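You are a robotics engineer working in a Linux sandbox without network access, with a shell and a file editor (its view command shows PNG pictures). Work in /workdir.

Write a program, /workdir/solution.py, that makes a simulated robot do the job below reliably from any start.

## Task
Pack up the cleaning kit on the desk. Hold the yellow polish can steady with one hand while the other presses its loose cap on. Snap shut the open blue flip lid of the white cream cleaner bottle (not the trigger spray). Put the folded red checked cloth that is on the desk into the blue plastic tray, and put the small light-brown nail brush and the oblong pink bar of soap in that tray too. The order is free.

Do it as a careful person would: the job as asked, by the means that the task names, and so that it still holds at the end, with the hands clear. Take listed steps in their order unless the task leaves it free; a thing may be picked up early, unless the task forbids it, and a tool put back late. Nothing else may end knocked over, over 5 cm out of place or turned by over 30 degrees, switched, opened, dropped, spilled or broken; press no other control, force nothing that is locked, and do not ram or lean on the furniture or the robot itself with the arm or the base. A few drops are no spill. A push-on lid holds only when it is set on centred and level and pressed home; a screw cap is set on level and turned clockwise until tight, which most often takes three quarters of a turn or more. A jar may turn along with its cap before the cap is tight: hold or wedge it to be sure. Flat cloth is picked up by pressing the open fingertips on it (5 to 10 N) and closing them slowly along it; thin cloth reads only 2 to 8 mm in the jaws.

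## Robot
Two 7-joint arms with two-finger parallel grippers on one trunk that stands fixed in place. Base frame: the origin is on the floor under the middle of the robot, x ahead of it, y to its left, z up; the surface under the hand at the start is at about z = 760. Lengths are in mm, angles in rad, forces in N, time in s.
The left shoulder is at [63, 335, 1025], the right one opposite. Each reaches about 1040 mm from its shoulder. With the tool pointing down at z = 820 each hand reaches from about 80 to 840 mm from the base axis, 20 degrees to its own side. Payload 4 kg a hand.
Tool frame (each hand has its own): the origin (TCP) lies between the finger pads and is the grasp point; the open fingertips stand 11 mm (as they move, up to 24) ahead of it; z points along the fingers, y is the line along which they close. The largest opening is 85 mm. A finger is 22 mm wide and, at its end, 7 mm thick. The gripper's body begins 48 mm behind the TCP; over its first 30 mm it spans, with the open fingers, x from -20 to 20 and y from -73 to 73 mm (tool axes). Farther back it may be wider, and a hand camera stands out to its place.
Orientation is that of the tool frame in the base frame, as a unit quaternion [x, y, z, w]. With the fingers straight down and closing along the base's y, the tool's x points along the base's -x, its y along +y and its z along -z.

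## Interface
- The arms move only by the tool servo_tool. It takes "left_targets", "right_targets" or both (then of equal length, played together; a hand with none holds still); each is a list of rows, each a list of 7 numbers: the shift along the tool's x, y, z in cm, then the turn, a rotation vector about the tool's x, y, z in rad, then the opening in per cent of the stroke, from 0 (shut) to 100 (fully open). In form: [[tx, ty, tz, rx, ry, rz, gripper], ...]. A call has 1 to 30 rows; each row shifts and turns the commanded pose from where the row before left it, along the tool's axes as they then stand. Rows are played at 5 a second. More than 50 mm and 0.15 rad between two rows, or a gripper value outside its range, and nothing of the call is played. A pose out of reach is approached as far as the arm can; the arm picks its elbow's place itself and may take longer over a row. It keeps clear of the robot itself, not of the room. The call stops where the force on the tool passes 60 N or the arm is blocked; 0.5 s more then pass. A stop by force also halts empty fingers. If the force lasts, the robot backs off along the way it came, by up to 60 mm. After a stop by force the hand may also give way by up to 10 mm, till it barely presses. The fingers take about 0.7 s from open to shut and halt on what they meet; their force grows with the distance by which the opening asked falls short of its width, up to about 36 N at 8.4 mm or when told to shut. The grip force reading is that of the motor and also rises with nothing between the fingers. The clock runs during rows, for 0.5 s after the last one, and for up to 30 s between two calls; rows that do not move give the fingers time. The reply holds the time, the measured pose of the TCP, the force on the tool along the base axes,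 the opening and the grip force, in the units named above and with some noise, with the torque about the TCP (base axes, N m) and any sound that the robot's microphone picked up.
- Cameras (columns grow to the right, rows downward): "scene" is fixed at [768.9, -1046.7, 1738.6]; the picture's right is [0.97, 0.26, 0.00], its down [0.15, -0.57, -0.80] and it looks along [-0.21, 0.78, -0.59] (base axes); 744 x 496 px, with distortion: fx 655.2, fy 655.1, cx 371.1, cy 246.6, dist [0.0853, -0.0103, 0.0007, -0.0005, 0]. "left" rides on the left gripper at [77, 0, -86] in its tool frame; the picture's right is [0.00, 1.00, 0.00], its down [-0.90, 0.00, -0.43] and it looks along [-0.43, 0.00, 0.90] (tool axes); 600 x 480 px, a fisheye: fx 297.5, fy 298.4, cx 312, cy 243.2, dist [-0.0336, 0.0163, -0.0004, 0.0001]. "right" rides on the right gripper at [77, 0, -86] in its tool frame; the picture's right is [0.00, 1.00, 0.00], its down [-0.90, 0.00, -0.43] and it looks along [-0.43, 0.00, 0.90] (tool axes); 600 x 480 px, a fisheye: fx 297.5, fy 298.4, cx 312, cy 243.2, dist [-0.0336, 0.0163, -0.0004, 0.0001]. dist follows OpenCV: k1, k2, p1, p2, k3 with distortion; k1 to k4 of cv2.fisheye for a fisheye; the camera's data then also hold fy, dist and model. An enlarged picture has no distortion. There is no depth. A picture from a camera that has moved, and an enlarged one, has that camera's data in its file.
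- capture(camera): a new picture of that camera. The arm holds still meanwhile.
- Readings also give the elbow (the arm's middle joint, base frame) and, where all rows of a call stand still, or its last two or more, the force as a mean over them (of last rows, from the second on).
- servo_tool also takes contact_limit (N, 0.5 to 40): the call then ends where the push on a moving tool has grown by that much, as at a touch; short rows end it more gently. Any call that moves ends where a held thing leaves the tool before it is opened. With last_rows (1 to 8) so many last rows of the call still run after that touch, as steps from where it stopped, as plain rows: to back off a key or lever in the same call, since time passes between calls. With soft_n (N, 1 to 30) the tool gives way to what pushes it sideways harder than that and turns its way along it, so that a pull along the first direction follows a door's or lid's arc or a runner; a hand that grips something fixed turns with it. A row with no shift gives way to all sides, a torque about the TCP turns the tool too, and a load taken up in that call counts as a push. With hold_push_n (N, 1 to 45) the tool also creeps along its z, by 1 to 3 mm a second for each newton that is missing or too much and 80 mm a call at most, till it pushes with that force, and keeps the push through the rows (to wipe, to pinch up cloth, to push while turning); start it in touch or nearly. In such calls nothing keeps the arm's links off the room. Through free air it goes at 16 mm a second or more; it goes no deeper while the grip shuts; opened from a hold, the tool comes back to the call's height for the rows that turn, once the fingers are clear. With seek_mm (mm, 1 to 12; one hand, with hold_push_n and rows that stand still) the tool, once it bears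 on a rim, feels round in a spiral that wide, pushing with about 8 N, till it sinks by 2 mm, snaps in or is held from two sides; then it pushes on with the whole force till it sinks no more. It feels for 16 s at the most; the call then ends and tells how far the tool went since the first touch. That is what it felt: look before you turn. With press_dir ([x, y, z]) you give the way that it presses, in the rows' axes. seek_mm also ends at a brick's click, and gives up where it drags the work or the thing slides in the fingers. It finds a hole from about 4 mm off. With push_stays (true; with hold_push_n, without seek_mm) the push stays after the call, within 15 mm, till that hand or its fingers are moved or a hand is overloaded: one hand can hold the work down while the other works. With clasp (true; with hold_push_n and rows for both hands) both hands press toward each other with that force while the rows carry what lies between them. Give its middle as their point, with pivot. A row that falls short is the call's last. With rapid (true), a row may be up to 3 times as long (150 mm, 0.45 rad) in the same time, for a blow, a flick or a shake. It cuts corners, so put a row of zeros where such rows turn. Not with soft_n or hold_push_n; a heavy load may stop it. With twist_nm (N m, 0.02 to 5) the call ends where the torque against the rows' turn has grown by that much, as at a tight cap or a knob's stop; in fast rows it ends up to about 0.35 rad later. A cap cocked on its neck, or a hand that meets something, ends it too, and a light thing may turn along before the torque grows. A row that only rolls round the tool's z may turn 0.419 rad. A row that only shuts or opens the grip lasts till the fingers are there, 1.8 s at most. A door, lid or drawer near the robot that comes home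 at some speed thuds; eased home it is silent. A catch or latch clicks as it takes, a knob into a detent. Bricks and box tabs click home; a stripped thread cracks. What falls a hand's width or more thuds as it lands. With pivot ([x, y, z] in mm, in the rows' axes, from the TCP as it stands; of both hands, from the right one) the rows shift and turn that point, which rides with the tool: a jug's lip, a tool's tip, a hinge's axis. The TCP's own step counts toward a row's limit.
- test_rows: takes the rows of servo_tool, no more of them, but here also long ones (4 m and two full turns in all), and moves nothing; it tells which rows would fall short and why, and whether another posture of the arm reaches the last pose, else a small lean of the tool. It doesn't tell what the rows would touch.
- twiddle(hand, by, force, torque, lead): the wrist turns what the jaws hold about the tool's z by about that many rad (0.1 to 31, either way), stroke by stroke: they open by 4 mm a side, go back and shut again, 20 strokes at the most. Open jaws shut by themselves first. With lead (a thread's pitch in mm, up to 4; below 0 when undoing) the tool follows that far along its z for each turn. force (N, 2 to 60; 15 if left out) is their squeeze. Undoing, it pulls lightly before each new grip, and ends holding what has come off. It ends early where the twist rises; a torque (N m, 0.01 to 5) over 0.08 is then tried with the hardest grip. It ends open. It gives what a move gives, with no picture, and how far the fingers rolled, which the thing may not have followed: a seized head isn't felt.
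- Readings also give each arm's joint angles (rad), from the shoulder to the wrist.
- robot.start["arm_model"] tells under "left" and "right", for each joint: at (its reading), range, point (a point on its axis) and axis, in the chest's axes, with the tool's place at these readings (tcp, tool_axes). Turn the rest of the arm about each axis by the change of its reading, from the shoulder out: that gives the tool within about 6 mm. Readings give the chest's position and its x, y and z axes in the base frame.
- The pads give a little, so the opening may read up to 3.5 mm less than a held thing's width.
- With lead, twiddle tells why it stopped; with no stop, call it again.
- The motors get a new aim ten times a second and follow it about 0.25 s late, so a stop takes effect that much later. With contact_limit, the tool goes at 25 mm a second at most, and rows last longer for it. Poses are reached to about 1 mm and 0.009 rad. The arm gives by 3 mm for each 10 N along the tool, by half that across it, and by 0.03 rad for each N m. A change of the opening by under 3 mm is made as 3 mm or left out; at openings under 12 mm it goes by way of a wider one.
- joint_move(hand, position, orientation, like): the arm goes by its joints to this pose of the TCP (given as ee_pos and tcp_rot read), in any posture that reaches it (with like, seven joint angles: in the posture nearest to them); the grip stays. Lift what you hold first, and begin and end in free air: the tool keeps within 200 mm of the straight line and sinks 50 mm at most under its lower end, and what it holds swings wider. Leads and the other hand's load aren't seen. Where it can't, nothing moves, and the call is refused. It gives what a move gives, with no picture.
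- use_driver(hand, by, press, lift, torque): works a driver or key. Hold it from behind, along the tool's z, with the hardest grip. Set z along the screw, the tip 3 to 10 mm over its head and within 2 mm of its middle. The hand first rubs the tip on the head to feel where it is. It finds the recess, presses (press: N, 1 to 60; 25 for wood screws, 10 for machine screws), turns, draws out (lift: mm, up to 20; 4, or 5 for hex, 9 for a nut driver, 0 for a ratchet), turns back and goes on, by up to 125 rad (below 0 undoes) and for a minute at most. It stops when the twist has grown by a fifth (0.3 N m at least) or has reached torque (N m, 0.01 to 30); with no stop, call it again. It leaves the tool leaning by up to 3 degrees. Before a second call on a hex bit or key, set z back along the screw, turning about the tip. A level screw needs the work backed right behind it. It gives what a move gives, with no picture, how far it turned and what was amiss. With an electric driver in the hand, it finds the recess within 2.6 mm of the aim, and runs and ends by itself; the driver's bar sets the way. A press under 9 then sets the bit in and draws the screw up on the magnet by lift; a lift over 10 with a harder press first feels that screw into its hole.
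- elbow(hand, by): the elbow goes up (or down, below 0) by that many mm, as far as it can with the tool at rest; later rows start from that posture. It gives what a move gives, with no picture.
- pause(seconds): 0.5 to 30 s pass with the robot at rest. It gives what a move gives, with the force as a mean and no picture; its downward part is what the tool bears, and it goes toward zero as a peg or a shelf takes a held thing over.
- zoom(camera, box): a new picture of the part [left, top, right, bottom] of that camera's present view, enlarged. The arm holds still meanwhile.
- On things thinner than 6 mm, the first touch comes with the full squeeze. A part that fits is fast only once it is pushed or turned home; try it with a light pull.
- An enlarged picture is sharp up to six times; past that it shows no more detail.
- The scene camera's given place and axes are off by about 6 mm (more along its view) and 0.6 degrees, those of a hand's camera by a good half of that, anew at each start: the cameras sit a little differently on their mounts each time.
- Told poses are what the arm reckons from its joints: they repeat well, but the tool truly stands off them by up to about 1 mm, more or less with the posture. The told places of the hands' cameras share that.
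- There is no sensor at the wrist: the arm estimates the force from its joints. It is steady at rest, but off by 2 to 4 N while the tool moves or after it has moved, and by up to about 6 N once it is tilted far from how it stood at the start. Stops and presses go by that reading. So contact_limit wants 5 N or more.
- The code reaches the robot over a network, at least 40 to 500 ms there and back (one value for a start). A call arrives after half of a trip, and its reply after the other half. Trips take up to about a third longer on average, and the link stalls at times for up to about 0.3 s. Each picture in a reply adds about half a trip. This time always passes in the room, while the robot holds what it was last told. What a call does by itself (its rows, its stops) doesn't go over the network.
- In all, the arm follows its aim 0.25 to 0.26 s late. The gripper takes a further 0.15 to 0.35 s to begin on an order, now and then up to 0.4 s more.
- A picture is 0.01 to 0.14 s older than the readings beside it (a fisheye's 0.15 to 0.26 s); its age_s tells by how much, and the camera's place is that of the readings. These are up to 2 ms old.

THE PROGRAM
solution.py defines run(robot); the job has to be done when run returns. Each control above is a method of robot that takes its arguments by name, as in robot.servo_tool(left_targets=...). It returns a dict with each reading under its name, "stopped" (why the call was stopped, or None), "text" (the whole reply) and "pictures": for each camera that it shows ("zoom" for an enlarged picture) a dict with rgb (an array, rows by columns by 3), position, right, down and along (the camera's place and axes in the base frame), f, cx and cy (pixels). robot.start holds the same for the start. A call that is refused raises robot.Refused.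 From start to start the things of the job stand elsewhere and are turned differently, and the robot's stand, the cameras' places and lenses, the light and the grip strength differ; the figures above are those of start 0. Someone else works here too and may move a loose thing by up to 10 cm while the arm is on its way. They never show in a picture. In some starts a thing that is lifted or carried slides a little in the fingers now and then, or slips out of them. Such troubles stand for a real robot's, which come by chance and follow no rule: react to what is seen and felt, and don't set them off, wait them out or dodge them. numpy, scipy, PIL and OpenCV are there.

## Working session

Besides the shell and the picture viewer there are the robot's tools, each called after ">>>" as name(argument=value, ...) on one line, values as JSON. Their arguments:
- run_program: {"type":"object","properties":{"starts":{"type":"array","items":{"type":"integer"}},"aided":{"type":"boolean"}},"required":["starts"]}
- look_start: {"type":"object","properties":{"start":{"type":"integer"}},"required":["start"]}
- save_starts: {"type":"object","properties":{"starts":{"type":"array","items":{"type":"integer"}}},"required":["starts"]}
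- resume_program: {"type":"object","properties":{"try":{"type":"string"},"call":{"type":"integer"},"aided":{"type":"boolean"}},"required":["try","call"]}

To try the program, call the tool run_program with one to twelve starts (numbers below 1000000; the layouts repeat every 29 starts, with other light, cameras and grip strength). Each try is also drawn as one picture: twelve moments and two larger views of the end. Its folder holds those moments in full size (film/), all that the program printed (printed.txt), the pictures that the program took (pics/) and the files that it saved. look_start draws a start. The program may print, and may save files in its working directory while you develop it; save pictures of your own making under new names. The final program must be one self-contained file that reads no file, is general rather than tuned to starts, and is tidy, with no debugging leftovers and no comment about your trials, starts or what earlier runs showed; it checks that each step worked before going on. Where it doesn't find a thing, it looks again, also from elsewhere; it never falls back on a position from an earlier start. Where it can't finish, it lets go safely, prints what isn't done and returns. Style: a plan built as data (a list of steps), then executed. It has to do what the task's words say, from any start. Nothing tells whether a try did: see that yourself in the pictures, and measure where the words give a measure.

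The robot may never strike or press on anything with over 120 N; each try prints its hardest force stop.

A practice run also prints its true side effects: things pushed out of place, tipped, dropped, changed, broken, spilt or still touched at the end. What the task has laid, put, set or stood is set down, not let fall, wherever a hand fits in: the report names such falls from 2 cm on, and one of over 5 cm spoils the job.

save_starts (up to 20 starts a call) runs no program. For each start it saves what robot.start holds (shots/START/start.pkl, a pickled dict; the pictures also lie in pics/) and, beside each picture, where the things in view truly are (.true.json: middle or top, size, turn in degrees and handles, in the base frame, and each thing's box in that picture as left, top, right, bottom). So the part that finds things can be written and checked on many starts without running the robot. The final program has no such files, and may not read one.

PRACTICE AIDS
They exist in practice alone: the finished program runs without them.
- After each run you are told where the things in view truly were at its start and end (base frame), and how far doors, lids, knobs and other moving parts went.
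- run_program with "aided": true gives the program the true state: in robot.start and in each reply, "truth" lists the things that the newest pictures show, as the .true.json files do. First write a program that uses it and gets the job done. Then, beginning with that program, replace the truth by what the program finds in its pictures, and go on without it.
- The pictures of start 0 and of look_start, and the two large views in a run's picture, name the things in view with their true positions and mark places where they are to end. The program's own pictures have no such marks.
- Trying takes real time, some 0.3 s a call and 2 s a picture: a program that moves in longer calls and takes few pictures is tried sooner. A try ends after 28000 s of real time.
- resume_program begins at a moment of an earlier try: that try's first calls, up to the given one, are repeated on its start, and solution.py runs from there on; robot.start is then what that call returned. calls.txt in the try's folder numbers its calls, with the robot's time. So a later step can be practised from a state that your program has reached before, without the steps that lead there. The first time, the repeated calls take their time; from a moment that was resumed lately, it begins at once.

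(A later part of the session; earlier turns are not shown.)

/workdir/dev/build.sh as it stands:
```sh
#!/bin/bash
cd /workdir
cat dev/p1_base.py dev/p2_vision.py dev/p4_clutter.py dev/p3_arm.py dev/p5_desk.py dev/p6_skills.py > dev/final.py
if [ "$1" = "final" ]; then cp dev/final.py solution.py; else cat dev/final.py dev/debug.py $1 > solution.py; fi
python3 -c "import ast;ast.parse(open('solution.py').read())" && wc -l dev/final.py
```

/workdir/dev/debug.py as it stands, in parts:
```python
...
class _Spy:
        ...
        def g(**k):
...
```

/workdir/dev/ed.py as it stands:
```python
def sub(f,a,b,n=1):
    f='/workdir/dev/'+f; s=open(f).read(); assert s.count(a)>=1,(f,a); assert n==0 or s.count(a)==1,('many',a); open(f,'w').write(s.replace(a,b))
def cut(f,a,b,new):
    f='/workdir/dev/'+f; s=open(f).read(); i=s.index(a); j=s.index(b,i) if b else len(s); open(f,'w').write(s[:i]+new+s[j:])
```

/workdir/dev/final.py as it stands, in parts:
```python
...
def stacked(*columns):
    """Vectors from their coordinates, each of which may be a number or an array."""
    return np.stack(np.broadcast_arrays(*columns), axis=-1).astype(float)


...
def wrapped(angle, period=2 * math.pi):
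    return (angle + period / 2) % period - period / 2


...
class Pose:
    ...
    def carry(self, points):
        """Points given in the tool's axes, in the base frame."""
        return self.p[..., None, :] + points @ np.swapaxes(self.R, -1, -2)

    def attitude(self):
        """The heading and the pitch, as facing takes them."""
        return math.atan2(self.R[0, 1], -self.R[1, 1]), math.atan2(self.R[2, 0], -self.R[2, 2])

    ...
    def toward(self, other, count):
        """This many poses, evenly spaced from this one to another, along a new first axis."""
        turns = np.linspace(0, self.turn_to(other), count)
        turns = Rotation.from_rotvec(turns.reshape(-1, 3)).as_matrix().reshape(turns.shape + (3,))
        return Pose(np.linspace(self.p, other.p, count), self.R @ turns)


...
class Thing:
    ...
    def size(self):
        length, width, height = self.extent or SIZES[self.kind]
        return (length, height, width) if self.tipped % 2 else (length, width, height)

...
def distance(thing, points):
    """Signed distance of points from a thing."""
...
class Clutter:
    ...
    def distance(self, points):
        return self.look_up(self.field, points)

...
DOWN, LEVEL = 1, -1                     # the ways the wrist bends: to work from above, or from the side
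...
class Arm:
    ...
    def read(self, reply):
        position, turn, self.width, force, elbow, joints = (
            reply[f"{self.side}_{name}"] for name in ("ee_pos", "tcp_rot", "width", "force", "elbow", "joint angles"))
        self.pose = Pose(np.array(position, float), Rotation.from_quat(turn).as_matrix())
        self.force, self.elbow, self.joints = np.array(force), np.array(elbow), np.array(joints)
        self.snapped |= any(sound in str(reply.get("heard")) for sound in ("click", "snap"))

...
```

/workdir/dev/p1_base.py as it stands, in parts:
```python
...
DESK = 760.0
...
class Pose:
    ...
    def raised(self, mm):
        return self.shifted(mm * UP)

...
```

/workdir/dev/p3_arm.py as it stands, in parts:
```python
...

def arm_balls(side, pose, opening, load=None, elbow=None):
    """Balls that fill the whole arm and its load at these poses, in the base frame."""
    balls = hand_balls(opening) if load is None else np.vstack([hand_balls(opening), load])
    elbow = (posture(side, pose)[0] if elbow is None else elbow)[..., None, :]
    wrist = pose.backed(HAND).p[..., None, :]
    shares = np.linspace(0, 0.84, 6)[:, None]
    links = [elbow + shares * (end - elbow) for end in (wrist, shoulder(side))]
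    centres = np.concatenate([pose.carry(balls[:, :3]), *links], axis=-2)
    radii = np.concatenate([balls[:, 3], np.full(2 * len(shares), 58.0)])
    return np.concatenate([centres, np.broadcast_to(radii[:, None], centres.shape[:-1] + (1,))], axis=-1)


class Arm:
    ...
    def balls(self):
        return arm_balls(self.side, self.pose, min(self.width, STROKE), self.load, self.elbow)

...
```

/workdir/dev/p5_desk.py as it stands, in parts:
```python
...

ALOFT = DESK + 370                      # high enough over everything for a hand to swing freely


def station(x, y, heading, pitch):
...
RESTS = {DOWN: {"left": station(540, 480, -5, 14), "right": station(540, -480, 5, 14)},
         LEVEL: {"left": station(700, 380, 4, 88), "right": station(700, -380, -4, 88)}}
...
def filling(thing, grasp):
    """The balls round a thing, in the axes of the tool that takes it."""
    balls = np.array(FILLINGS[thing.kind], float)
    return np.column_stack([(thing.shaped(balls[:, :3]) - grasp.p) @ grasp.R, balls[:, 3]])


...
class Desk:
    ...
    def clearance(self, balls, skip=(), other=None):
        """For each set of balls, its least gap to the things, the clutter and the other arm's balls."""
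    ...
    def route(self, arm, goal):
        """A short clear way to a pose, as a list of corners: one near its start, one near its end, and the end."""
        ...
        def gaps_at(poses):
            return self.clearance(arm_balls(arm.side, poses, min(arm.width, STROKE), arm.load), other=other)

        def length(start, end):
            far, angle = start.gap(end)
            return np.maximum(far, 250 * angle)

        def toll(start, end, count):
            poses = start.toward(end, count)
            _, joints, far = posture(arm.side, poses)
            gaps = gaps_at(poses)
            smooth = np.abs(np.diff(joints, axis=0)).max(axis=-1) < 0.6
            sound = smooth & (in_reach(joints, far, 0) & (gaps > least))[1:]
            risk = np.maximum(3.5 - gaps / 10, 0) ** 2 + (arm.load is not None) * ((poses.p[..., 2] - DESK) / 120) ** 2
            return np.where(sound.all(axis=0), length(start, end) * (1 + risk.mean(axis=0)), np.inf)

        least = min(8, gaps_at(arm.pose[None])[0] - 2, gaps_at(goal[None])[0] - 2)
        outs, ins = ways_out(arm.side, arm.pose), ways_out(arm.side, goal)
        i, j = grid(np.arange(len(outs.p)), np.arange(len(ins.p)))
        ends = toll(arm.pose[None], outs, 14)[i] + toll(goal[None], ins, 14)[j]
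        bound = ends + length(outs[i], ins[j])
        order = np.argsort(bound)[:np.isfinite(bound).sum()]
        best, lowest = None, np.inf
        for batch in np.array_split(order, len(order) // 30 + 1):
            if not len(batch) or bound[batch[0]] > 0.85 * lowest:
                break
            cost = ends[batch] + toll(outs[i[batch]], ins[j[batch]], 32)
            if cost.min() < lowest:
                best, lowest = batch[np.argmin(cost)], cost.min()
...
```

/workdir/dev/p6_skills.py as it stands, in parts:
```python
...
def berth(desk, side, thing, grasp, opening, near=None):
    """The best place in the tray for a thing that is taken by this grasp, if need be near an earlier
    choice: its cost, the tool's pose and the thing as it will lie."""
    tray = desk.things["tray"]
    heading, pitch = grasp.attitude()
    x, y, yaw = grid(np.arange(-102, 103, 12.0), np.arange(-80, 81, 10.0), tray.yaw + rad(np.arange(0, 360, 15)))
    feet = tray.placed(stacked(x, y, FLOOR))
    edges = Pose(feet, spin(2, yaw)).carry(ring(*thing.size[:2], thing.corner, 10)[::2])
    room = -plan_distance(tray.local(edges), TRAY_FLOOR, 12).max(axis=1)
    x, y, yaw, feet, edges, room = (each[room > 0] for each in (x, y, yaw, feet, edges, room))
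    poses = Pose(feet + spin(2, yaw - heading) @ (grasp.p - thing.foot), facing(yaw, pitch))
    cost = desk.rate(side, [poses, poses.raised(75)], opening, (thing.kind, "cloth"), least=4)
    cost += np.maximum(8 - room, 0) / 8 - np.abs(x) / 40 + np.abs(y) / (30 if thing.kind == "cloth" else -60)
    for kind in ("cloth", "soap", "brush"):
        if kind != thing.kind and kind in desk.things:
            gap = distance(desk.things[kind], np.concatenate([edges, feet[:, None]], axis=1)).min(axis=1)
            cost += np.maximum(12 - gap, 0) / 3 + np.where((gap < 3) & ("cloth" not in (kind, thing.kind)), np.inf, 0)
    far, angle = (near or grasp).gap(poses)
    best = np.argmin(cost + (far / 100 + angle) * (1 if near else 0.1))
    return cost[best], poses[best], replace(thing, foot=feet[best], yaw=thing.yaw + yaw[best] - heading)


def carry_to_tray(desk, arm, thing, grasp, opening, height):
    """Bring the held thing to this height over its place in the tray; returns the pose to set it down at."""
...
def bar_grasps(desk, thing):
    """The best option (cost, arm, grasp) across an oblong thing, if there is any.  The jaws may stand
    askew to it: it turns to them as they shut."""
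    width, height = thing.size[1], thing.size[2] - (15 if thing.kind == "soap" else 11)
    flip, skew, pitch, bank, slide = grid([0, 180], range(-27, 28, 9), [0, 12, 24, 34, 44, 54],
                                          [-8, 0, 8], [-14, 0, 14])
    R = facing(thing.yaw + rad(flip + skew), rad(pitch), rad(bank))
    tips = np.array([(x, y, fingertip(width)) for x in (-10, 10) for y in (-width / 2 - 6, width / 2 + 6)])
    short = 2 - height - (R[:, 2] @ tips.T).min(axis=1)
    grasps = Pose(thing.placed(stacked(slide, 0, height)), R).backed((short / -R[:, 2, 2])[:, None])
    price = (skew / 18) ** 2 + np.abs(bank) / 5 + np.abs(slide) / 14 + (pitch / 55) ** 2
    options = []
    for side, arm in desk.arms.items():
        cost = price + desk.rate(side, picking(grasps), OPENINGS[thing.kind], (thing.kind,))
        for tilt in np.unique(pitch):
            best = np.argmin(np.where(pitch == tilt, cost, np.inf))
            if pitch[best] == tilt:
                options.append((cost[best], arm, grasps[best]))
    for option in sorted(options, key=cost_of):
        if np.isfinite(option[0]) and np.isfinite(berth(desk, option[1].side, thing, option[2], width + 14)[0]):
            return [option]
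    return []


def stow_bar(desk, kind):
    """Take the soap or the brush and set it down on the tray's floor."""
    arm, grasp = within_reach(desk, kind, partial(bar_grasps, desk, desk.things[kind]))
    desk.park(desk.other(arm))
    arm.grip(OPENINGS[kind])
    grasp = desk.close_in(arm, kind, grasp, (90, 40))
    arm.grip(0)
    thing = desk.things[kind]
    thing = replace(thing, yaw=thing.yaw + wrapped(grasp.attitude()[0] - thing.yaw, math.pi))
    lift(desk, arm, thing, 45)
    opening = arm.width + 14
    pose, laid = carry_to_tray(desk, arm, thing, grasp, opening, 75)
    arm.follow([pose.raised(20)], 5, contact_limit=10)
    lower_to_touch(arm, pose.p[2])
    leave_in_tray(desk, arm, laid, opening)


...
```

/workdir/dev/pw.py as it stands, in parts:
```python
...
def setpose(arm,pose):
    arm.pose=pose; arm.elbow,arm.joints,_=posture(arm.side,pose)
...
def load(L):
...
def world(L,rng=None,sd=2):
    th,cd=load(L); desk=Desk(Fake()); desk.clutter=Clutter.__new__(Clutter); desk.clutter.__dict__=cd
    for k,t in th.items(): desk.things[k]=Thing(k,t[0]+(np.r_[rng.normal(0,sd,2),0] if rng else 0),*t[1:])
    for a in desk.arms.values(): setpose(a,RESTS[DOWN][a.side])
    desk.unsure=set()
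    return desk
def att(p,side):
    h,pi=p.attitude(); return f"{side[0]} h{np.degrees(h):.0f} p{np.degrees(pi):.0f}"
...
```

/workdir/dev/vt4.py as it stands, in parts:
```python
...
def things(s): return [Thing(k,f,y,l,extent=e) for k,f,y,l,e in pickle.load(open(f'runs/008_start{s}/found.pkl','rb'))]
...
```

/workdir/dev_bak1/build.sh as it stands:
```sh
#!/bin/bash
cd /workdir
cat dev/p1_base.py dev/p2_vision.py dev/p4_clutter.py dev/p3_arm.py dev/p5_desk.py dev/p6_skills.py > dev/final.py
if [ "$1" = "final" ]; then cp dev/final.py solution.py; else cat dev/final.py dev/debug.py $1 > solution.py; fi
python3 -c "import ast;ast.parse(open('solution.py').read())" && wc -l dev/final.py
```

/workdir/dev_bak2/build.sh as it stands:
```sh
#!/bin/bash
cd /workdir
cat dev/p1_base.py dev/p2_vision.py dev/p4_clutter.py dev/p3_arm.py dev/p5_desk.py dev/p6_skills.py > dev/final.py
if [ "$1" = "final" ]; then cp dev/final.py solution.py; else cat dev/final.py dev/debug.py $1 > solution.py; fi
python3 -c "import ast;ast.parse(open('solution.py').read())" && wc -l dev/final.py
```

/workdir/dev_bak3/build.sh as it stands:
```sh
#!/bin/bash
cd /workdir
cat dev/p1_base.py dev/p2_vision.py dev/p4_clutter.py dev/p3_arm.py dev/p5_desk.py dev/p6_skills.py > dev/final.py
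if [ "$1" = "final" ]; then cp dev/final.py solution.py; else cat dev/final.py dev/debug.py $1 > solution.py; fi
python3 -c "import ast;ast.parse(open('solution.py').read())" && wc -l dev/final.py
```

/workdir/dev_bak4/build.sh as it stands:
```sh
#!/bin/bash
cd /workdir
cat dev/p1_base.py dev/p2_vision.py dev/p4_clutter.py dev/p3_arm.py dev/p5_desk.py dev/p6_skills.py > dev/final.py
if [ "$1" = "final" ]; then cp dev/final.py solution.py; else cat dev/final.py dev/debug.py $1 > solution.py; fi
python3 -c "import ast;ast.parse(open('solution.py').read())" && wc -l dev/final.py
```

```bash
cd /workdir; cp -r dev dev_bak5; python3 - <<'E'
exec(open('/workdir/dev/ed.py').read())
sub('p5_desk.py','''            risk = np.maximum(3.5 - gaps / 10, 0) ** 2 + (arm.load is not None) * ((poses.p[..., 2] - DESK) / 120) ** 2
''','''            risk = 0.0
            if arm.load is not None:    # keep a load low, but with room under it should it slide in the fingers
                risk, gaps = ((poses.p[..., 2] - DESK) / 120) ** 2, np.minimum(gaps, gaps_at(poses.raised(-SAG)))
            risk = risk + np.maximum(3.5 - gaps / 10, 0) ** 2
''')
sub('p5_desk.py','''swing freely
''','''swing freely
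SAG = 32                                # how much lower a thing may come to hang than it was taken
''')
sub('p6_skills.py','''carry_to_tray(desk, arm, thing, grasp, opening, 75)''','''carry_to_tray(desk, arm, thing, grasp, opening, 95)''')
sub('p6_skills.py','''[poses, poses.raised(75)], opening''','''[poses, poses.raised(95)], opening''')
sub('p6_skills.py','''np.abs(slide) / 14 + (pitch / 55) ** 2''','''np.abs(slide) / 7 + (pitch / 55) ** 2''')
E
dev/build.sh; sed -n 130,254p dev/p1_base.py; cat dev/pw.py
```

```text
1755 dev/final.py
         "can": (57, 57, 195), "cap": (57, 57, 52), "bottle": (46, 80, 205)}
CORNERS = {"tray": 24, "cloth": 10, "soap": 23, "brush": 10, "can": 28.5, "cap": 28.5, "bottle": 18}
TRAY_FLOOR = np.array([128.0, 104.0])   # half sizes of its flat inside
BAND = (146.0, 160.0)                   # heights between which the can is yellow all round
CAP_SEAT = 164.0                        # height of the seated cap's rim over the can's foot
HINGE = np.array([20.0, 0.0, 207.0])    # of the flip lid, in the bottle's axes
LID_TOP = 8.0                           # the lid's outer face stands this far off the hinge


@dataclass
class Thing:
    kind: str
    foot: np.ndarray                    # middle of its underside
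    yaw: float = 0.0                    # of its length; of the bottle, toward the hinge
    lid: float = 0.0                    # how far the bottle's lid stands open
    tipped: int = 0                     # quarter turns about its length, after a fall
    extent: tuple = None                # the cloth's size as it lies

    @property
    def size(self):
        length, width, height = self.extent or SIZES[self.kind]
        return (length, height, width) if self.tipped % 2 else (length, width, height)

    @property
    def corner(self):
        return 8 if self.tipped % 2 else CORNERS[self.kind]

    @property
    def middle(self):
        return self.foot + self.size[2] / 2 * UP

    @property
    def axes(self):
        return spin(2, self.yaw)

    def local(self, points):
        return (points - self.foot) @ self.axes

    def placed(self, points):
        return self.foot + points @ self.axes.T

    def shaped(self, points):
        """Points of the upright thing, where they are as it lies."""
        if not self.tipped:
            return self.placed(points)
        axes = self.axes @ spin(0, self.tipped * math.pi / 2)
        return self.middle + (points - SIZES[self.kind][2] / 2 * UP) @ axes.T


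def ring(length, width, corner, z):
    """Points round a level rectangle with rounded corners."""
    a = rad(np.arange(4.5, 360, 9))
    way = np.column_stack([np.cos(a), np.sin(a)])
    xy = np.sign(way) * (np.array([length, width]) / 2 - corner) + corner * way
    return stacked(*xy.T, z)


def body(kind, *levels):
    """Points of a convex solid: the kind's ground plan, drawn in by some mm at each height."""
    length, width, _ = SIZES[kind]
    return np.vstack([ring(length - 2 * d, width - 2 * d, max(CORNERS[kind] - d, 1), z) for z, d in levels])


def disc(radius, low, high):
    return np.vstack([ring(2 * radius, 2 * radius, radius, z) for z in (low, high)])


SHAPES = {"tray": body("tray", (60, 0), (54, 0), (0, 22)),
          "hollow": body("tray", (60, 28), (5, 32)),
          "soap": body("soap", (0, 10), (5, 2.5), (15, 0), (25, 2.5), (30, 10)),
          "brush": body("brush", (14, 0), (30, 0), (34, 3)),
          "flank": np.array([(x, y, z) for x, y in ((-47, 10), (-39, 18), (39, 18), (47, 10)) for z in (16, 33)]),
          "bristles": body("brush", (0, 3), (14, 4)),
          "cap": body("cap", (0, 1), (49, 1.5), (52, 4)),
          "label": disc(28, 5, BAND[0]), "band": disc(28, *BAND),
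          "dome": body("can", (BAND[1], 0.5), (172, 3.5), (184, 13), (195, 21)),
          "can": body("can", (0, 0), (165, 0), (195, 20)),
          "bottle": body("bottle", (0, 0), (165, 0), (190, 12)),
          "shoulder": body("bottle", (135, 0), (160, 1), (186, 10)),
          "neck": disc(19.3, 190, 205),
          "lid": disc(19.3, -2, LID_TOP) - [20, 0, 0]}
# A part is all in its thing's colour, partly so, white or grey, or holds other things.
PLAIN, MIXED, PALE, ROOMY = (1, 0, 0, 0), (0, 1, 0, 0), (0, 0, 1, 0), (0, 0, 0, 1)
PAINT = {("tray", 0): (("tray", PLAIN), ("hollow", ROOMY)),
         ("can", 0): (("label", MIXED), ("band", PLAIN), ("dome", PALE)),
         ("brush", 1): (("brush", ROOMY), ("bristles", PALE), ("flank", PLAIN)),
         ("brush", 2): (("brush", PLAIN), ("bristles", MIXED))}


def coloured_parts(thing):
    """The convex parts that show the thing's colour, in the order in which they cover each other."""
    if thing.kind == "bottle":
        lid = HINGE + SHAPES["lid"] @ spin(1, thing.lid).T
        parts = [(SHAPES["shoulder"], PALE), (SHAPES["neck"], PLAIN), (lid, PLAIN)]
    else:
        parts = [(SHAPES[name], paint) for name, paint in PAINT.get((thing.kind, thing.tipped), [(thing.kind, PLAIN)])]
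    return [(thing.shaped(points), paint) for points, paint in parts]


def plan_distance(local, half, corner):
    """Signed distance from a rectangle with rounded corners."""
    d = np.abs(local[..., :2]) - (np.asarray(half) - corner)
    return np.linalg.norm(np.maximum(d, 0), axis=-1) + np.minimum(d.max(axis=-1), 0) - corner


def column_distance(beside, above):
    """Signed distance from an upright column, given those from its side and from its top."""
    return np.hypot(np.maximum(beside, 0), np.maximum(above, 0)) + np.minimum(np.maximum(beside, above), 0)


def distance(thing, points):
    """Signed distance of points from a thing."""
    local = thing.local(points)
    z = local[..., 2]
    length, width, height = thing.size
    beside = plan_distance(local, (length / 2, width / 2), thing.corner)
    if thing.kind == "tray":
        inside = plan_distance(local, TRAY_FLOOR, 12) - np.clip(z, 0, height) / 6
        return column_distance(np.maximum(beside, -inside), z - height)
    if thing.kind == "bottle":
        lid = column_distance(plan_distance(local - [15, 0, 0], (36, 22), 15), z - 250)
        return np.minimum(column_distance(beside, z - 195), lid)
    if thing.kind == "can":
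        return np.minimum(column_distance(beside, z - 175), column_distance(beside + 13, z - height))
    return column_distance(beside, z - height)
# offline worlds from logged runs
import sys,time,pickle,glob,re,copy,os
exec(open(os.environ.get('SRC','dev/final.py')).read())
class Fake:
    def __init__(s): s.start=pickle.load(open('shots/0/start.pkl','rb'))
def setpose(arm,pose):
    arm.pose=pose; arm.elbow,arm.joints,_=posture(arm.side,pose)
RUNS={}
for p in sorted(glob.glob('runs/0[12]*_start*/views.pkl')):
    m=re.search(r'(\d+)_start(\d+)',p)
    if int(m[1])>=13 : RUNS.setdefault(int(m[2])%29,[]).append(p)
def mkview(v):
    pic=dict(v['picture'],rgb=cv2.imdecode(v['jpg'],1)); return View(pic,v['tint'],v['balls'],v.get('shift',0.))
def load(L):
    f=f'/tmp/world{L}.pkl'
    if os.path.exists(f): return pickle.load(open(f,'rb'))
    for p in RUNS[L][::-1]:
        V=pickle.load(open(p,'rb'))
        if len(V)>5 and len(V[4]['things'])==7: break
    things={k:Thing(k,t[0],t[1],t[2],t[4] if len(t)>4 else 0,t[3]) for k,t in V[4]['things'].items()}
    c=Clutter([mkview(v) for v in V[:4]],things.values())
    w=({k:(t.foot,t.yaw,t.lid,t.tipped,t.extent) for k,t in things.items()},c.__dict__); pickle.dump(w,open(f,'wb')); return w
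def world(L,rng=None,sd=2):
    th,cd=load(L); desk=Desk(Fake()); desk.clutter=Clutter.__new__(Clutter); desk.clutter.__dict__=cd
    for k,t in th.items(): desk.things[k]=Thing(k,t[0]+(np.r_[rng.normal(0,sd,2),0] if rng else 0),*t[1:])
    for a in desk.arms.values(): setpose(a,RESTS[DOWN][a.side])
    desk.unsure=set()
    return desk
def att(p,side):
    h,pi=p.attitude(); return f"{side[0]} h{np.degrees(h):.0f} p{np.degrees(pi):.0f}"
def go(desk,arm,goal):
    if posture(arm.side,goal)[1][5]<0<arm.joints[5]: setpose(arm,RESTS[LEVEL][arm.side])
    try: r=desk.route(arm,goal); out=''
    except Trouble: out=' NOROUTE'
    setpose(arm,goal); return out
```

```bash
cd /workdir; cat > dev/pt6.py <<'E'
exec(open('dev/pw.py').read())
for L in range(20):
    try: desk=world(L)
    except Exception as e: print(L,'skip'); continue
    out=[]
    for kind in ('soap','brush'):
        thing=desk.things[kind]; o=bar_grasps(desk,thing)
        if not o: out.append(kind+' none'); continue
        _,arm,grasp=o[0]
        thing=replace(thing,yaw=thing.yaw+wrapped(grasp.attitude()[0]-thing.yaw,math.pi))
        arm.load=filling(thing,grasp); arm.width=thing.size[1]; del desk.things[kind]
        setpose(arm,grasp.raised(45))
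        c,pose,laid=berth(desk,arm.side,thing,grasp,arm.width+14)
        t=time.time(); r=desk.route(arm,pose.raised(95)); t=time.time()-t
        P=[arm.pose,*r]; g=[];z=[]
        for a,b in zip(P,P[1:]):
            w=a.toward(b,40); B=w.carry(arm.load[:,:3]); g.append((distance(desk.things['tray'],B)-arm.load[:,3]).min()); z.append(w.p[:,2].max())
        inh=(thing.middle-grasp.p)@grasp.R
        out.append(f"{kind} {att(grasp,arm.side)} inhand{np.round(inh)} gaps{np.round(g)} top{max(z):.0f} t{t:.1f}")
        desk.things[kind]=laid; arm.load=None; arm.width=85; setpose(arm,RESTS[DOWN][arm.side])
    print(L,' | '.join(out))
E
python3 dev/pt6.py
```

```text
0 soap l h-19 p12 inhand[-0.  0.  8.] gaps[91. 63. 50.] top946 t4.7 | brush l h-49 p24 inhand[-2.  0. 10.] gaps[108.  51.  45.] top910 t9.5
1 soap l h67 p24 inhand[ 0.  0. 10.] gaps[309.  81.  43.] top947 t8.8 | brush l h-29 p24 inhand[-2.  0. 10.] gaps[130.  56.  47.] top950 t6.8
2 soap l h-39 p24 inhand[-0.  0. 10.] gaps[57. 43. 43.] top959 t5.3 | brush l h72 p0 inhand[0. 0. 8.] gaps[242.  65.  53.] top948 t4.6
3 soap l h9 p24 inhand[-0. -0. 10.] gaps[173.  54.  45.] top907 t5.3 | brush l h-66 p12 inhand[-1.  0.  9.] gaps[120.  77.  49.] top949 t2.1
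4 soap l h-6 p24 inhand[ 0. -0. 10.] gaps[136.  57.  43.] top947 t7.5 | brush l h-56 p12 inhand[-1. -0.  9.] gaps[48. 50. 45.] top949 t1.9
5 soap l h15 p24 inhand[ 0. -0. 10.] gaps[134.  61.  51.] top947 t8.6 | brush r h58 p24 inhand[-2.  0. 10.] gaps[33. 48. 45.] top910 t1.3
6 soap l h-22 p12 inhand[ 0. -0. 13.] gaps[42. 66. 51.] top951 t3.3 | brush l h-47 p24 inhand[-2. -0. 10.] gaps[148.  58.  45.] top950 t1.5
7 soap l h47 p24 inhand[ 0.  0. 10.] gaps[269.  63.  45.] top947 t10.1 | brush l h32 p12 inhand[-1.  0.  9.] gaps[188.  77.  49.] top949 t3.0
8 soap l h16 p12 inhand[-0.  0.  8.] gaps[202.  69.  45.] top946 t6.7 | brush l h-78 p24 inhand[-2. -0. 10.] gaps[126.  74.  45.] top950 t2.7
9 soap l h-86 p0 inhand[0. 0. 6.] gaps[132.  75.  50.] top944 t2.3 | brush l h42 p34 inhand[-3. -0.  9.] gaps[206.  57.  45.] top949 t10.4
10 soap l h-55 p0 inhand[0. 0. 6.] gaps[252.  87.  50.] top944 t3.3 | brush l h56 p34 inhand[-3. -1. 13.] gaps[284.  69.  44.] top952 t8.2
11 soap l h-65 p34 inhand[ 0.  0. 10.] gaps[152.  56.  45.] top947 t3.7 | brush l h4 p0 inhand[0. 0. 8.] gaps[187.  87.  53.] top948 t4.3
12 soap l h-25 p0 inhand[0. 0. 6.] gaps[54. 54. 50.] top944 t1.8 | brush l h-54 p24 inhand[-2.  0. 10.] gaps[196.  57.  45.] top950 t9.4
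13 soap l h32 p44 inhand[ 0. -0. 11.] gaps[120.  52.  43.] top946 t1.6 | brush r h33 p34 inhand[-3.  0.  9.] gaps[212.  68.  47.] top949 t2.5
14 soap l h-57 p34 inhand[ 0. -0. 10.] gaps[167.  53.  43.] top907 t3.5 | brush l h47 p0 inhand[0. 0. 8.] gaps[26. 52. 53.] top948 t5.4
15 soap l h54 p12 inhand[-0. -0.  8.] gaps[190.  61.  51.] top946 t8.2 | brush l h-73 p24 inhand[-2.  0. 10.] gaps[87. 65. 55.] top950 t1.7
16 soap l h56 p0 inhand[0. 0. 6.] gaps[201.  54.  50.] top904 t3.3 | brush l h8 p0 inhand[0. 0. 8.] gaps[81. 56. 53.] top948 t2.3
17 soap l h0 p24 inhand[ 0.  0. 10.] gaps[181.  54.  43.] top907 t5.9 | brush r h56 p24 inhand[-2. -0. 10.] gaps[126.  46.  45.] top950 t4.7
18 soap none | brush l h-8 p34 inhand[-3.  0.  9.] gaps[79. 53. 45.] top909 t4.5
19 soap l h31 p0 inhand[0. 0. 6.] gaps[204.  75.  50.] top944 t3.3 | brush l h-31 p34 inhand[-3. -0.  9.] gaps[158.  51.  47.] top909 t3.9
```

```bash
cd /workdir; python3 - <<'E'
exec(open('/workdir/dev/ed.py').read())
sub('p5_desk.py','''            risk = 0.0
            if arm.load is not None:    # keep a load low, but with room under it should it slide in the fingers
                risk, gaps = ((poses.p[..., 2] - DESK) / 120) ** 2, np.minimum(gaps, gaps_at(poses.raised(-SAG)))
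            risk = risk + np.maximum(3.5 - gaps / 10, 0) ** 2
''','''            if arm.load is not None:    # leave room for it to slide in the fingers
                sagged = balls_round(poses.raised(-SAG).carry(arm.load[:, :3]), arm.load[:, 3])
                gaps = np.minimum(gaps, self.clearance(sagged))
            risk = np.maximum(3.5 - gaps / 10, 0) ** 2 + fall_risk(poses.p)
''')
sub('p5_desk.py','''        def toll(start, end, count):''','''        def fall_risk(points):
            return (arm.load is not None) * ((points[..., 2] - DESK) / 120) ** 2

        def toll(start, end, count):''')
sub('p5_desk.py','''bound = ends + length(outs[i], ins[j])''','''bound = ends + length(outs[i], ins[j]) * (1 + fall_risk((outs.p[i] + ins.p[j]) / 2))''')
sub('p5_desk.py','SAG = 32 ','SAG = 28 ')
sub('p3_arm.py','''def arm_balls(side''','''def balls_round(centres, radii):
    return stacked(*np.moveaxis(centres, -1, 0), radii)


def arm_balls(side''')
sub('p3_arm.py','''    centres = np.concatenate([pose.carry(balls[:, :3]), *links], axis=-2)
    radii = np.concatenate([balls[:, 3], np.full(2 * len(shares), 58.0)])
    return np.concatenate([centres, np.broadcast_to(radii[:, None], centres.shape[:-1] + (1,))], axis=-1)
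''','''    return balls_round(np.concatenate([pose.carry(balls[:, :3]), *links], axis=-2),
                       np.concatenate([balls[:, 3], np.full(2 * len(shares), 58.0)]))
''')
E
dev/build.sh; python3 dev/pt6.py | sed -e 's/inhand\[[^]]*\]//g'
```

```text
1761 dev/final.py
0 soap l h-19 p12  gaps[107.  52.  51.] top906 t0.7 | brush l h-49 p24  gaps[108.  52.  45.] top910 t0.9
1 soap l h67 p24  gaps[294.  48.  43.] top907 t0.7 | brush l h-29 p24  gaps[130.  43.  47.] top910 t0.9
2 soap l h-39 p24  gaps[93. 50. 43.] top907 t0.7 | brush l h72 p0  gaps[242.  44.  53.] top908 t0.5
3 soap l h9 p24  gaps[173.  54.  45.] top907 t0.5 | brush l h-66 p12  gaps[120.  54.  44.] top909 t0.5
4 soap l h-6 p24  gaps[58. 50. 43.] top907 t0.9 | brush l h-56 p12  gaps[48. 50. 45.] top909 t0.4
5 soap l h15 p24  gaps[261.  44.  51.] top907 t0.5 | brush r h58 p24  gaps[33. 48. 45.] top910 t0.3
6 soap l h-22 p12  gaps[42. 35. 50.] top951 t0.7 | brush l h-47 p24  gaps[148.  58.  45.] top950 t0.5
7 soap l h47 p24  gaps[270.  44.  45.] top907 t0.7 | brush l h32 p12  gaps[86. 47. 49.] top909 t0.5
8 soap l h16 p12  gaps[202.  43.  45.] top906 t0.7 | brush l h-78 p24  gaps[70. 49. 45.] top910 t0.6
9 soap l h-86 p0  gaps[132.  67.  50.] top944 t0.6 | brush l h42 p34  gaps[157.  50.  45.] top909 t1.0
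10 soap l h-55 p0  gaps[252.  54.  46.] top904 t0.6 | brush l h56 p34  gaps[284.  47.  44.] top912 t0.7
11 soap l h-65 p34  gaps[154.  42.  45.] top907 t0.6 | brush l h4 p0  gaps[173.  53.  53.] top908 t0.6
12 soap l h-25 p0  gaps[54. 49. 50.] top904 t0.6 | brush l h-54 p24  gaps[205.  53.  45.] top910 t1.1
13 soap l h32 p44  gaps[120.  52.  43.] top946 t0.6 | brush r h33 p34  gaps[259.  72.  47.] top949 t0.6
14 soap l h-57 p34  gaps[167.  53.  43.] top907 t0.6 | brush l h47 p0  gaps[26. 51. 53.] top908 t0.8
15 soap l h54 p12  gaps[190.  51.  51.] top946 t0.8 | brush l h-73 p24  gaps[60. 49. 58.] top910 t0.5
16 soap l h56 p0  gaps[201.  54.  50.] top904 t0.6 | brush l h8 p0  gaps[81. 44. 53.] top948 t0.6
17 soap l h0 p24  gaps[181.  54.  43.] top907 t0.6 | brush r h56 p24  gaps[126.  46.  45.] top950 t0.7
18 soap none | brush l h-8 p34  gaps[79. 53. 45.] top909 t0.8
19 soap l h31 p0  gaps[123.  52.  50.] top904 t0.6 | brush l h-31 p34  gaps[158.  51.  47.] top909 t0.8
```

```bash
cd /workdir; awk '/^#50 /,/^#82 /' runs/024_start71/log.txt | cut -c1-170; grep -h NEAR runs/02[234]*/log.txt | awk '{print $3,$4,$5}' | sort | uniq -c | sort -k3 -n | head -30
```

```text
      1 can -49 ball22
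      1 can -39 ball26
      1 can -39 ball8
      1 can -38 ball9
      1 can -37 ball20
      2 can -31 ball20
      1 can -29 ball8
      1 can -22 ball27
      1 can -2 ball13
      1 tray 2 ball19
      1 can 3 ball9
      1 tray 3 ball19
      1 tray 6 ball19
      2 arm 7 ball26
      2 soap 7 ball6
      2 tray 7 ball19
      2 tray 8 ball19
      1 soap 9 ball6
      2 cap 9 ball9
      2 tray 9 ball26
```

>>> run_program(starts=[100,88,90,92], aided=true)

```text
start 100: the program ran to its end; ended at 289 s after 131 calls; force stops 0; side effects: none; picture: runs/025_start100/film.png
truly, at the start (base frame, mm): furniture polish can middle [737.0, 276.0, 857.0], turned -100.0 degrees; cream cleaner flip lid middle [620.0, -230.0, 987.0], turned to 80.0 degrees (shut 0.0, open 150.0); checked cloth middle [518.0, 277.0, 765.0], its own corners [[615.0, 181.0, 761.0], [603.0, 181.0, 768.0], [618.0, 223.0, 766.0], [614.0, 198.0, 764.0]], 25% lying open; blue plastic tray middle [417.0, 7.0, 790.0], turned -2.0 degrees; nail brush middle [849.0, -9.0, 777.0], turned -166.0 degrees; bar of soap middle [891.0, 214.0, 775.0], turned 22.0 degrees; cream cleaner middle [620.0, -250.0, 863.0], turned 0.0 degrees
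truly, at the end (base frame, mm): furniture polish can middle [739.0, 276.0, 857.0], turned -100.0 degrees; cream cleaner flip lid middle [620.0, -250.0, 970.0], turned to -0.0 degrees (shut 0.0, open 150.0); checked cloth middle [413.0, 62.0, 781.0], its own corners [[497.0, 53.0, 765.0], [486.0, 57.0, 765.0], [477.0, -2.0, 766.0], [473.0, -14.0, 767.0]], 17% lying open; blue plastic tray middle [417.0, 7.0, 790.0], turned -2.0 degrees; nail brush middle [466.0, -68.0, 781.0], turned 133.0 degrees; bar of soap middle [376.0, -71.0, 779.0], turned -123.0 degrees; lid middle [739.0, 276.0, 950.0], turned -45.0 degrees; cream cleaner middle [620.0, -250.0, 863.0], turned 0.0 degrees; coaster middle [660.0, -690.0, 763.0], turned 0.0 degrees
truly, parts that move: cream cleaner flip lid turns from 0 (shut) to 150 (open) degrees: 80 at the start, -0 to 80 on the way, -0 at the end; spray bottle trigger turns from 0 (shut) to 20 (open) degrees: -0 at the start, -0 to -0 on the way, -0 at the end
All done.

start 88: the program ran to its end; ended at 314 s after 139 calls; force stops 0; side effects: none; picture: runs/025_start88/film.png
truly, at the start (base frame, mm): furniture polish can middle [797.0, 71.0, 857.0], turned -53.0 degrees; cream cleaner flip lid middle [620.0, -280.0, 987.0], turned to 80.0 degrees (shut 0.0, open 150.0); checked cloth middle [518.0, 227.0, 765.0], its own corners [[615.0, 131.0, 761.0], [603.0, 131.0, 768.0], [618.0, 173.0, 766.0], [614.0, 148.0, 764.0]], 25% lying open; blue plastic tray middle [577.0, -97.0, 790.0], turned -97.0 degrees; nail brush middle [783.0, 158.0, 777.0], turned -20.0 degrees; bar of soap middle [792.0, 360.0, 775.0], turned 75.0 degrees; cream cleaner middle [620.0, -300.0, 863.0], turned 0.0 degrees
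truly, at the end (base frame, mm): furniture polish can middle [797.0, 71.0, 857.0], turned -53.0 degrees; cream cleaner flip lid middle [620.0, -300.0, 970.0], turned to -0.0 degrees (shut 0.0, open 150.0); checked cloth middle [526.0, -89.0, 780.0], its own corners [[489.0, -160.0, 765.0], [491.0, -153.0, 766.0], [455.0, -151.0, 772.0], [459.0, -155.0, 766.0]], 17% lying open; blue plastic tray middle [577.0, -97.0, 790.0], turned -97.0 degrees; nail brush middle [646.0, -152.0, 781.0], turned -67.0 degrees; bar of soap middle [662.0, -64.0, 779.0], turned -66.0 degrees; cream cleaner middle [620.0, -300.0, 863.0], turned 0.0 degrees
truly, parts that move: cream cleaner flip lid turns from 0 (shut) to 150 (open) degrees: 80 at the start, -0 to 80 on the way, -0 at the end; spray bottle trigger turns from 0 (shut) to 20 (open) degrees: -0 at the start, -0 to -0 on the way, -0 at the end; left desk drawer slides from 0 (shut) to 380 (open) mm: 0 at the start, 0 to 0 on the way, 0 at the end
All done.

start 90: the program ran to its end; ended at 312 s after 134 calls; force stops 0; side effects: none; picture: runs/025_start90/film.png
truly, at the start (base frame, mm): furniture polish can middle [834.0, -109.0, 857.0], turned -45.0 degrees; cream cleaner flip lid middle [570.0, -330.0, 987.0], turned to 80.0 degrees (shut 0.0, open 150.0); checked cloth middle [468.0, 177.0, 765.0], its own corners [[565.0, 81.0, 761.0], [553.0, 81.0, 768.0], [568.0, 123.0, 766.0], [564.0, 98.0, 764.0]], 25% lying open; blue plastic tray middle [472.0, -110.0, 790.0], turned 178.0 degrees; nail brush middle [727.0, 93.0, 777.0], turned -64.0 degrees; bar of soap middle [839.0, 127.0, 775.0], turned 17.0 degrees; cream cleaner middle [570.0, -350.0, 863.0], turned 0.0 degrees
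truly, at the end (base frame, mm): furniture polish can middle [835.0, -109.0, 857.0], turned -45.0 degrees; cream cleaner flip lid middle [570.0, -350.0, 970.0], turned to -0.0 degrees (shut 0.0, open 150.0); checked cloth middle [472.0, -62.0, 782.0], its own corners [[523.0, -65.0, 765.0], [524.0, -77.0, 765.0], [553.0, -107.0, 765.0], [502.0, -122.0, 765.0]], 15% lying open; blue plastic tray middle [472.0, -110.0, 790.0], turned 178.0 degrees; nail brush middle [421.0, -186.0, 781.0], turned -136.0 degrees; bar of soap middle [516.0, -186.0, 779.0], turned -60.0 degrees; cream cleaner middle [570.0, -350.0, 863.0], turned 0.0 degrees; spray bottle trigger middle [894.0, 244.0, 985.0], turned to -0.0 degrees (shut 0.0, open 20.0)
truly, parts that move: cream cleaner flip lid turns from 0 (shut) to 150 (open) degrees: 80 at the start, -0 to 80 on the way, -0 at the end; spray bottle trigger turns from 0 (shut) to 20 (open) degrees: -0 at the start, -0 to -0 on the way, -0 at the end
All done.

start 92: the program ran to its end; ended at 296 s after 133 calls; force stops 0; side effects: none; picture: runs/025_start92/film.png
truly, at the start (base frame, mm): furniture polish can middle [924.0, 212.0, 857.0], turned 145.0 degrees; cream cleaner flip lid middle [670.0, -230.0, 987.0], turned to 80.0 degrees (shut 0.0, open 150.0); checked cloth middle [568.0, 277.0, 765.0], its own corners [[665.0, 181.0, 761.0], [653.0, 181.0, 768.0], [668.0, 223.0, 766.0], [664.0, 198.0, 764.0]], 25% lying open; blue plastic tray middle [567.0, -35.0, 790.0], turned 96.0 degrees; nail brush middle [788.0, 29.0, 777.0], turned 76.0 degrees; bar of soap middle [843.0, 371.0, 775.0], turned 13.0 degrees; cream cleaner middle [670.0, -250.0, 863.0], turned 0.0 degrees
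truly, at the end (base frame, mm): furniture polish can middle [925.0, 212.0, 857.0], turned 145.0 degrees; cream cleaner flip lid middle [670.0, -250.0, 970.0], turned to -0.0 degrees (shut 0.0, open 150.0); checked cloth middle [504.0, -40.0, 780.0], its own corners [[488.0, -146.0, 771.0], [459.0, -89.0, 765.0], [450.0, -120.0, 794.0], [445.0, -114.0, 774.0]], 17% lying open; blue plastic tray middle [567.0, -35.0, 790.0], turned 96.0 degrees; nail brush middle [640.0, 22.0, 781.0], turned 50.0 degrees; bar of soap middle [650.0, -67.0, 779.0], turned -25.0 degrees; cream cleaner middle [670.0, -250.0, 863.0], turned 0.0 degrees
truly, parts that move: cream cleaner flip lid turns from 0 (shut) to 150 (open) degrees: 80 at the start, -0 to 80 on the way, -0 at the end; spray bottle trigger turns from 0 (shut) to 20 (open) degrees: -0 at the start, -0 to -0 on the way, -0 at the end
All done.
```

```bash
cd /workdir; grep -E "NEAR|TROUBLE|JUMP" runs/025_*/log.txt | cut -c5-150; echo; grep -n -A32 -E "^#4[5-9] |^#5[0-2] " runs/024_start71/log.txt | head -40 | cut -c1-160
```

```text
/025_start100/log.txt:   JUMP#38-39 checked cloth [518,277,764] [522,277,770] None None None
/025_start88/log.txt:   JUMP#40-41 checked cloth [518,227,764] [522,225,771] None None None
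/025_start88/log.txt:   JUMP#133-134 lid [707,71,950] [796,72,956] 1.0 1.0 0
/025_start88/log.txt:   NEAR#134 l can -38 ball9
/025_start88/log.txt:   JUMP#134-135 lid [796,72,956] [797,71,950] 1.0 1.0 0
/025_start90/log.txt:   JUMP#39-40 checked cloth [469,177,764] [472,178,771] None None None
/025_start92/log.txt:   JUMP#39-40 checked cloth [568,277,764] [571,278,771] None None None
/025_start92/log.txt:   NEAR#83 r tray 7 ball19
/025_start92/log.txt:   NEAR#84 r tray 7 ball19
/025_start92/log.txt:   JUMP#127-128 lid [751,113,950] [925,213,958] 2.0 2.0 0
/025_start92/log.txt:   NEAR#128 l can -39 ball8
/025_start92/log.txt:   JUMP#128-129 lid [925,213,958] [925,212,950] 2.0 2.0 0

49:#45 t123 l 13 8 [417.7,60.7,798] [-3,0] F[-1,1,4] w5.3 J[0.1,1.8,-0.1,0.6,-0.5]   [cloth [0,-1,17] tNone]
50:#46 t125 l 2 [417.5,60.9,797.2] [-3,0] F[-0,1,0] w50.0 J[0.1,1.8,-0.1,0.6,-0.5]   [cloth [0,-0,16] tNone]
51:#47 t127 l 5 [417.9,60.7,872.5] [-3,0] F[-0,-0,0] w50.0 J[0.2,1.8,-0.1,0.8,-0.5]   
52:#48 t129 l 2 [417.9,60.7,872.1] [-3,0] F[-0,-0,1] w85.2 J[0.2,1.8,-0.1,0.8,-0.5]   
53:#49 t131 l 6 [288,14.1,891] [-38,12] F[-1,-1,1] w85.2 J[0,2.1,0.1,0.5,-0.4]   
54:#51 t134 l 4 [358.7,105.5,891.5] [-37,12] F[-0,1,-1] w85.2 J[-0,2.2,0,0.5,0]   
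55-#53 t136 l 4 [427.7,196.5,891.6] [-37,12] F[-1,1,0] w85.2 J[-0,2.1,-0.1,0.5,0.5]   
56-   see#54 cloth 3 [430,58] 90  [160,196,30] err[12,-3] z781 tiltNone
57-== carry_out put the soap in the tray cpu18
58-#55 t138 r 1 [540.4,-477.8,1129.9] [5,14] F[0,-1,0] w84.8 J[-0.2,1.3,-0,1.3,0.4]   
59-   JUMP#55-56 bar of soap [891,214,775] [867,227,775] 22.0 16.0 7
60-#56 t142 l 15 [849.1,200.9,866.9] [12,24] F[-1,2,2] w85.2 J[0.4,0.7,-0.2,1,-0.4]   
61-   JUMP#56-57 bar of soap [867,227,775] [840,241,775] 16.0 3.0 0
62-   see#57 soap 1 [861,231] 12  q0.92 err[21,-10] 9d z775 tilt0
63-TROUBLE the soap is not quite where it was
64-== let_go left cpu19
65-== let_go right cpu19
66-== carry_out put the soap in the tray cpu19
67-   JUMP#57-58 bar of soap [840,241,775] [821,252,775] 3.0 1.0 0
68-#58 t148 l 16 [539.9,478.9,1131.2] [-5,14] F[-1,1,1] w85.2 J[0.3,1.3,-0.2,1.4,0.5]   
69-#59 t149 r 1 [539.7,-479.8,1130.1] [5,14] F[0,-1,0] w84.8 J[-0.2,1.3,-0,1.4,0.4]   
70-#60 t157 r swing [700.1,-380.3,1129.5] [-4,88] F[-1,1,0] w84.8 J[-0,2.2,0,-1,0]   
71-#61 t162 r 20 [662.5,177.4,889.1] [54,85] F[-0,2,1] w84.8 J[-0.2,1.6,0.5,-1.1,0]   
72-   see#62 can 1 [740,279] 0  q0.84 err[3,3] z857 tilt0
73-   edge can [736.7,275.3,920.5] err [-0.3,-0.7,0.5]
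74-#63 t166 r 13 14 [701.1,226.6,882.8] [54,85] F[-0,2,1] w84.8 J[-0.2,1.4,0.5,-0.9,-0]   
75-   see#64 can 1 [740,280] 0  q0.86 err[3,4] z857 tilt0
76-   edge can [735.6,274.7,921.5] err [-1.4,-1.3,1.5]
77-#65 t170 r 12 14 [735.7,274,877.3] [54,85] F[0,1,2] w84.8 J[-0.3,1.1,0.5,-0.7,-0.1]   
78-#66 t172 r 2 [735.7,274,877.3] [54,85] F[-0,2,2] w55.9 J[-0.3,1.1,0.5,-0.8,-0.1]   
79-   NEAR#66 r can -2 ball13
80-#67 t175 r 6 [713.7,312.9,884.6] [54,85] F[-1,2,-3] w55.9 J[-0.3,1.1,0.4,-0.7,-0]   [can [-19,-0,4] t0]
81-   NEAR#67 r can 3 ball9
82-#68 t177 r 6 6 [714.5,314,877.3] [54,85] F[-1,1,1] w55.9 J[-0.3,1.1,0.4,-0.7,-0] STOP r6 touch  [can [-19,0,4] t0]
83-#69 t178 r 2 [713.3,313.6,877.6] [54,85] F[1,2,0] w85.2 J[-0.3,1.1,0.4,-0.7,-0]   [can [-20,0,5] t0]
84-#70 t181 r 9 [643.7,217.4,887.8] [54,85] F[0,2,-0] w85.2 J[-0.3,1.6,0.4,-1,0.1]   
85-#71 t186 r 20 [701.7,-379.1,1132.3] [-3,88] F[-2,0,0] w85.2 J[-0,2.2,0,-1,-0]   
86-#72 t194 r swing [540.4,-479.7,1130.4] [5,14] F[-1,-1,1] w85.2 J[-0,1.3,-0.1,1.4,0.5]   
```

View /workdir/runs/025_start100/film.png

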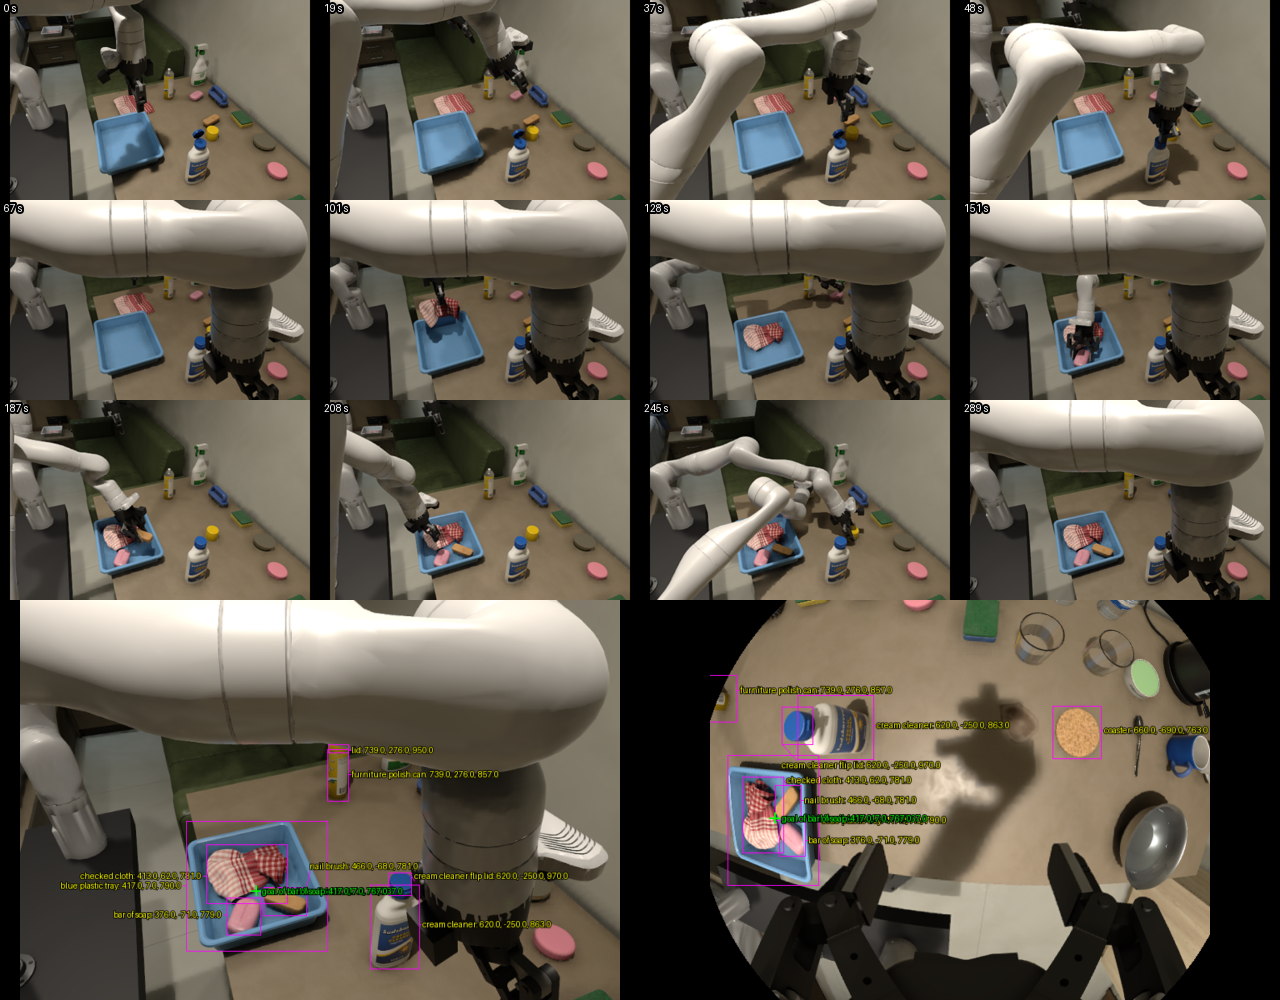

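```bash
cd /workdir; dev/build.sh final; grep -n -i -E "truth|debug|trial|start [0-9]|layout|open\(|pickle|imwrite|TODO|earlier run" solution.py; awk 'length>120' solution.py | wc -l; python3 -m pyflakes solution.py 2>&1 | head; grep -n "print(" solution.py; cp solution.py final_v1.py
```

```text
1761 dev/final.py
510:                trial = thing
512:                    trial = nudged(trial, freedom, sign * step)
513:                score = match(trial, windows)
515:                    thing, best = trial, score
0
python3.13: No module named pyflakes
1739:        print(trouble)
1761:    print("Not done: " + "; ".join(undone) if undone else "All done.")
```

```bash
cd /workdir; sed -i 's/\btrial\b/nudge/g' dev/p2_vision.py; dev/build.sh final; sed -n 495,522p solution.py; grep -n "nudge" solution.py | head -20
```

```text
1761 dev/final.py

def match(thing, windows):
    parts = coloured_parts(thing)
    return sum(window.match(parts) for window in windows)


def fitted(thing, windows, steps):
    """The pose near this one whose outline fits the windows best."""
    freedoms = "xyw" if thing.tipped else FREEDOMS[thing.kind]
    moves = [((f, sign),) for f in freedoms for sign in (1, -1)]
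    moves += [((f, s), (g, t)) for f, g in itertools.combinations(freedoms, 2) for s in (1, -1) for t in (1, -1)]
    best = match(thing, windows)
    for step in steps:
        for _ in range(25):
            for move in moves:
                nudge = thing
                for freedom, sign in move:
                    nudge = nudged(nudge, freedom, sign * step)
                score = match(nudge, windows)
                if score > best:
                    thing, best = nudge, score
                    moves.insert(0, moves.pop(moves.index(move)))
                    break
            else:
                break
    return thing


486:def nudged(thing, freedom, mm):
510:                nudge = thing
512:                    nudge = nudged(nudge, freedom, sign * step)
513:                score = match(nudge, windows)
515:                    thing, best = nudge, score
```

```bash
cd /workdir; sed -i 's/\bnudge\b/candidate/g' dev/p2_vision.py; dev/build.sh final; cp solution.py final_v1.py; sed -n 509,516p solution.py
```

```text
1761 dev/final.py
            for move in moves:
                candidate = thing
                for freedom, sign in move:
                    candidate = nudged(candidate, freedom, sign * step)
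                score = match(candidate, windows)
                if score > best:
                    thing, best = candidate, score
                    moves.insert(0, moves.pop(moves.index(move)))
```

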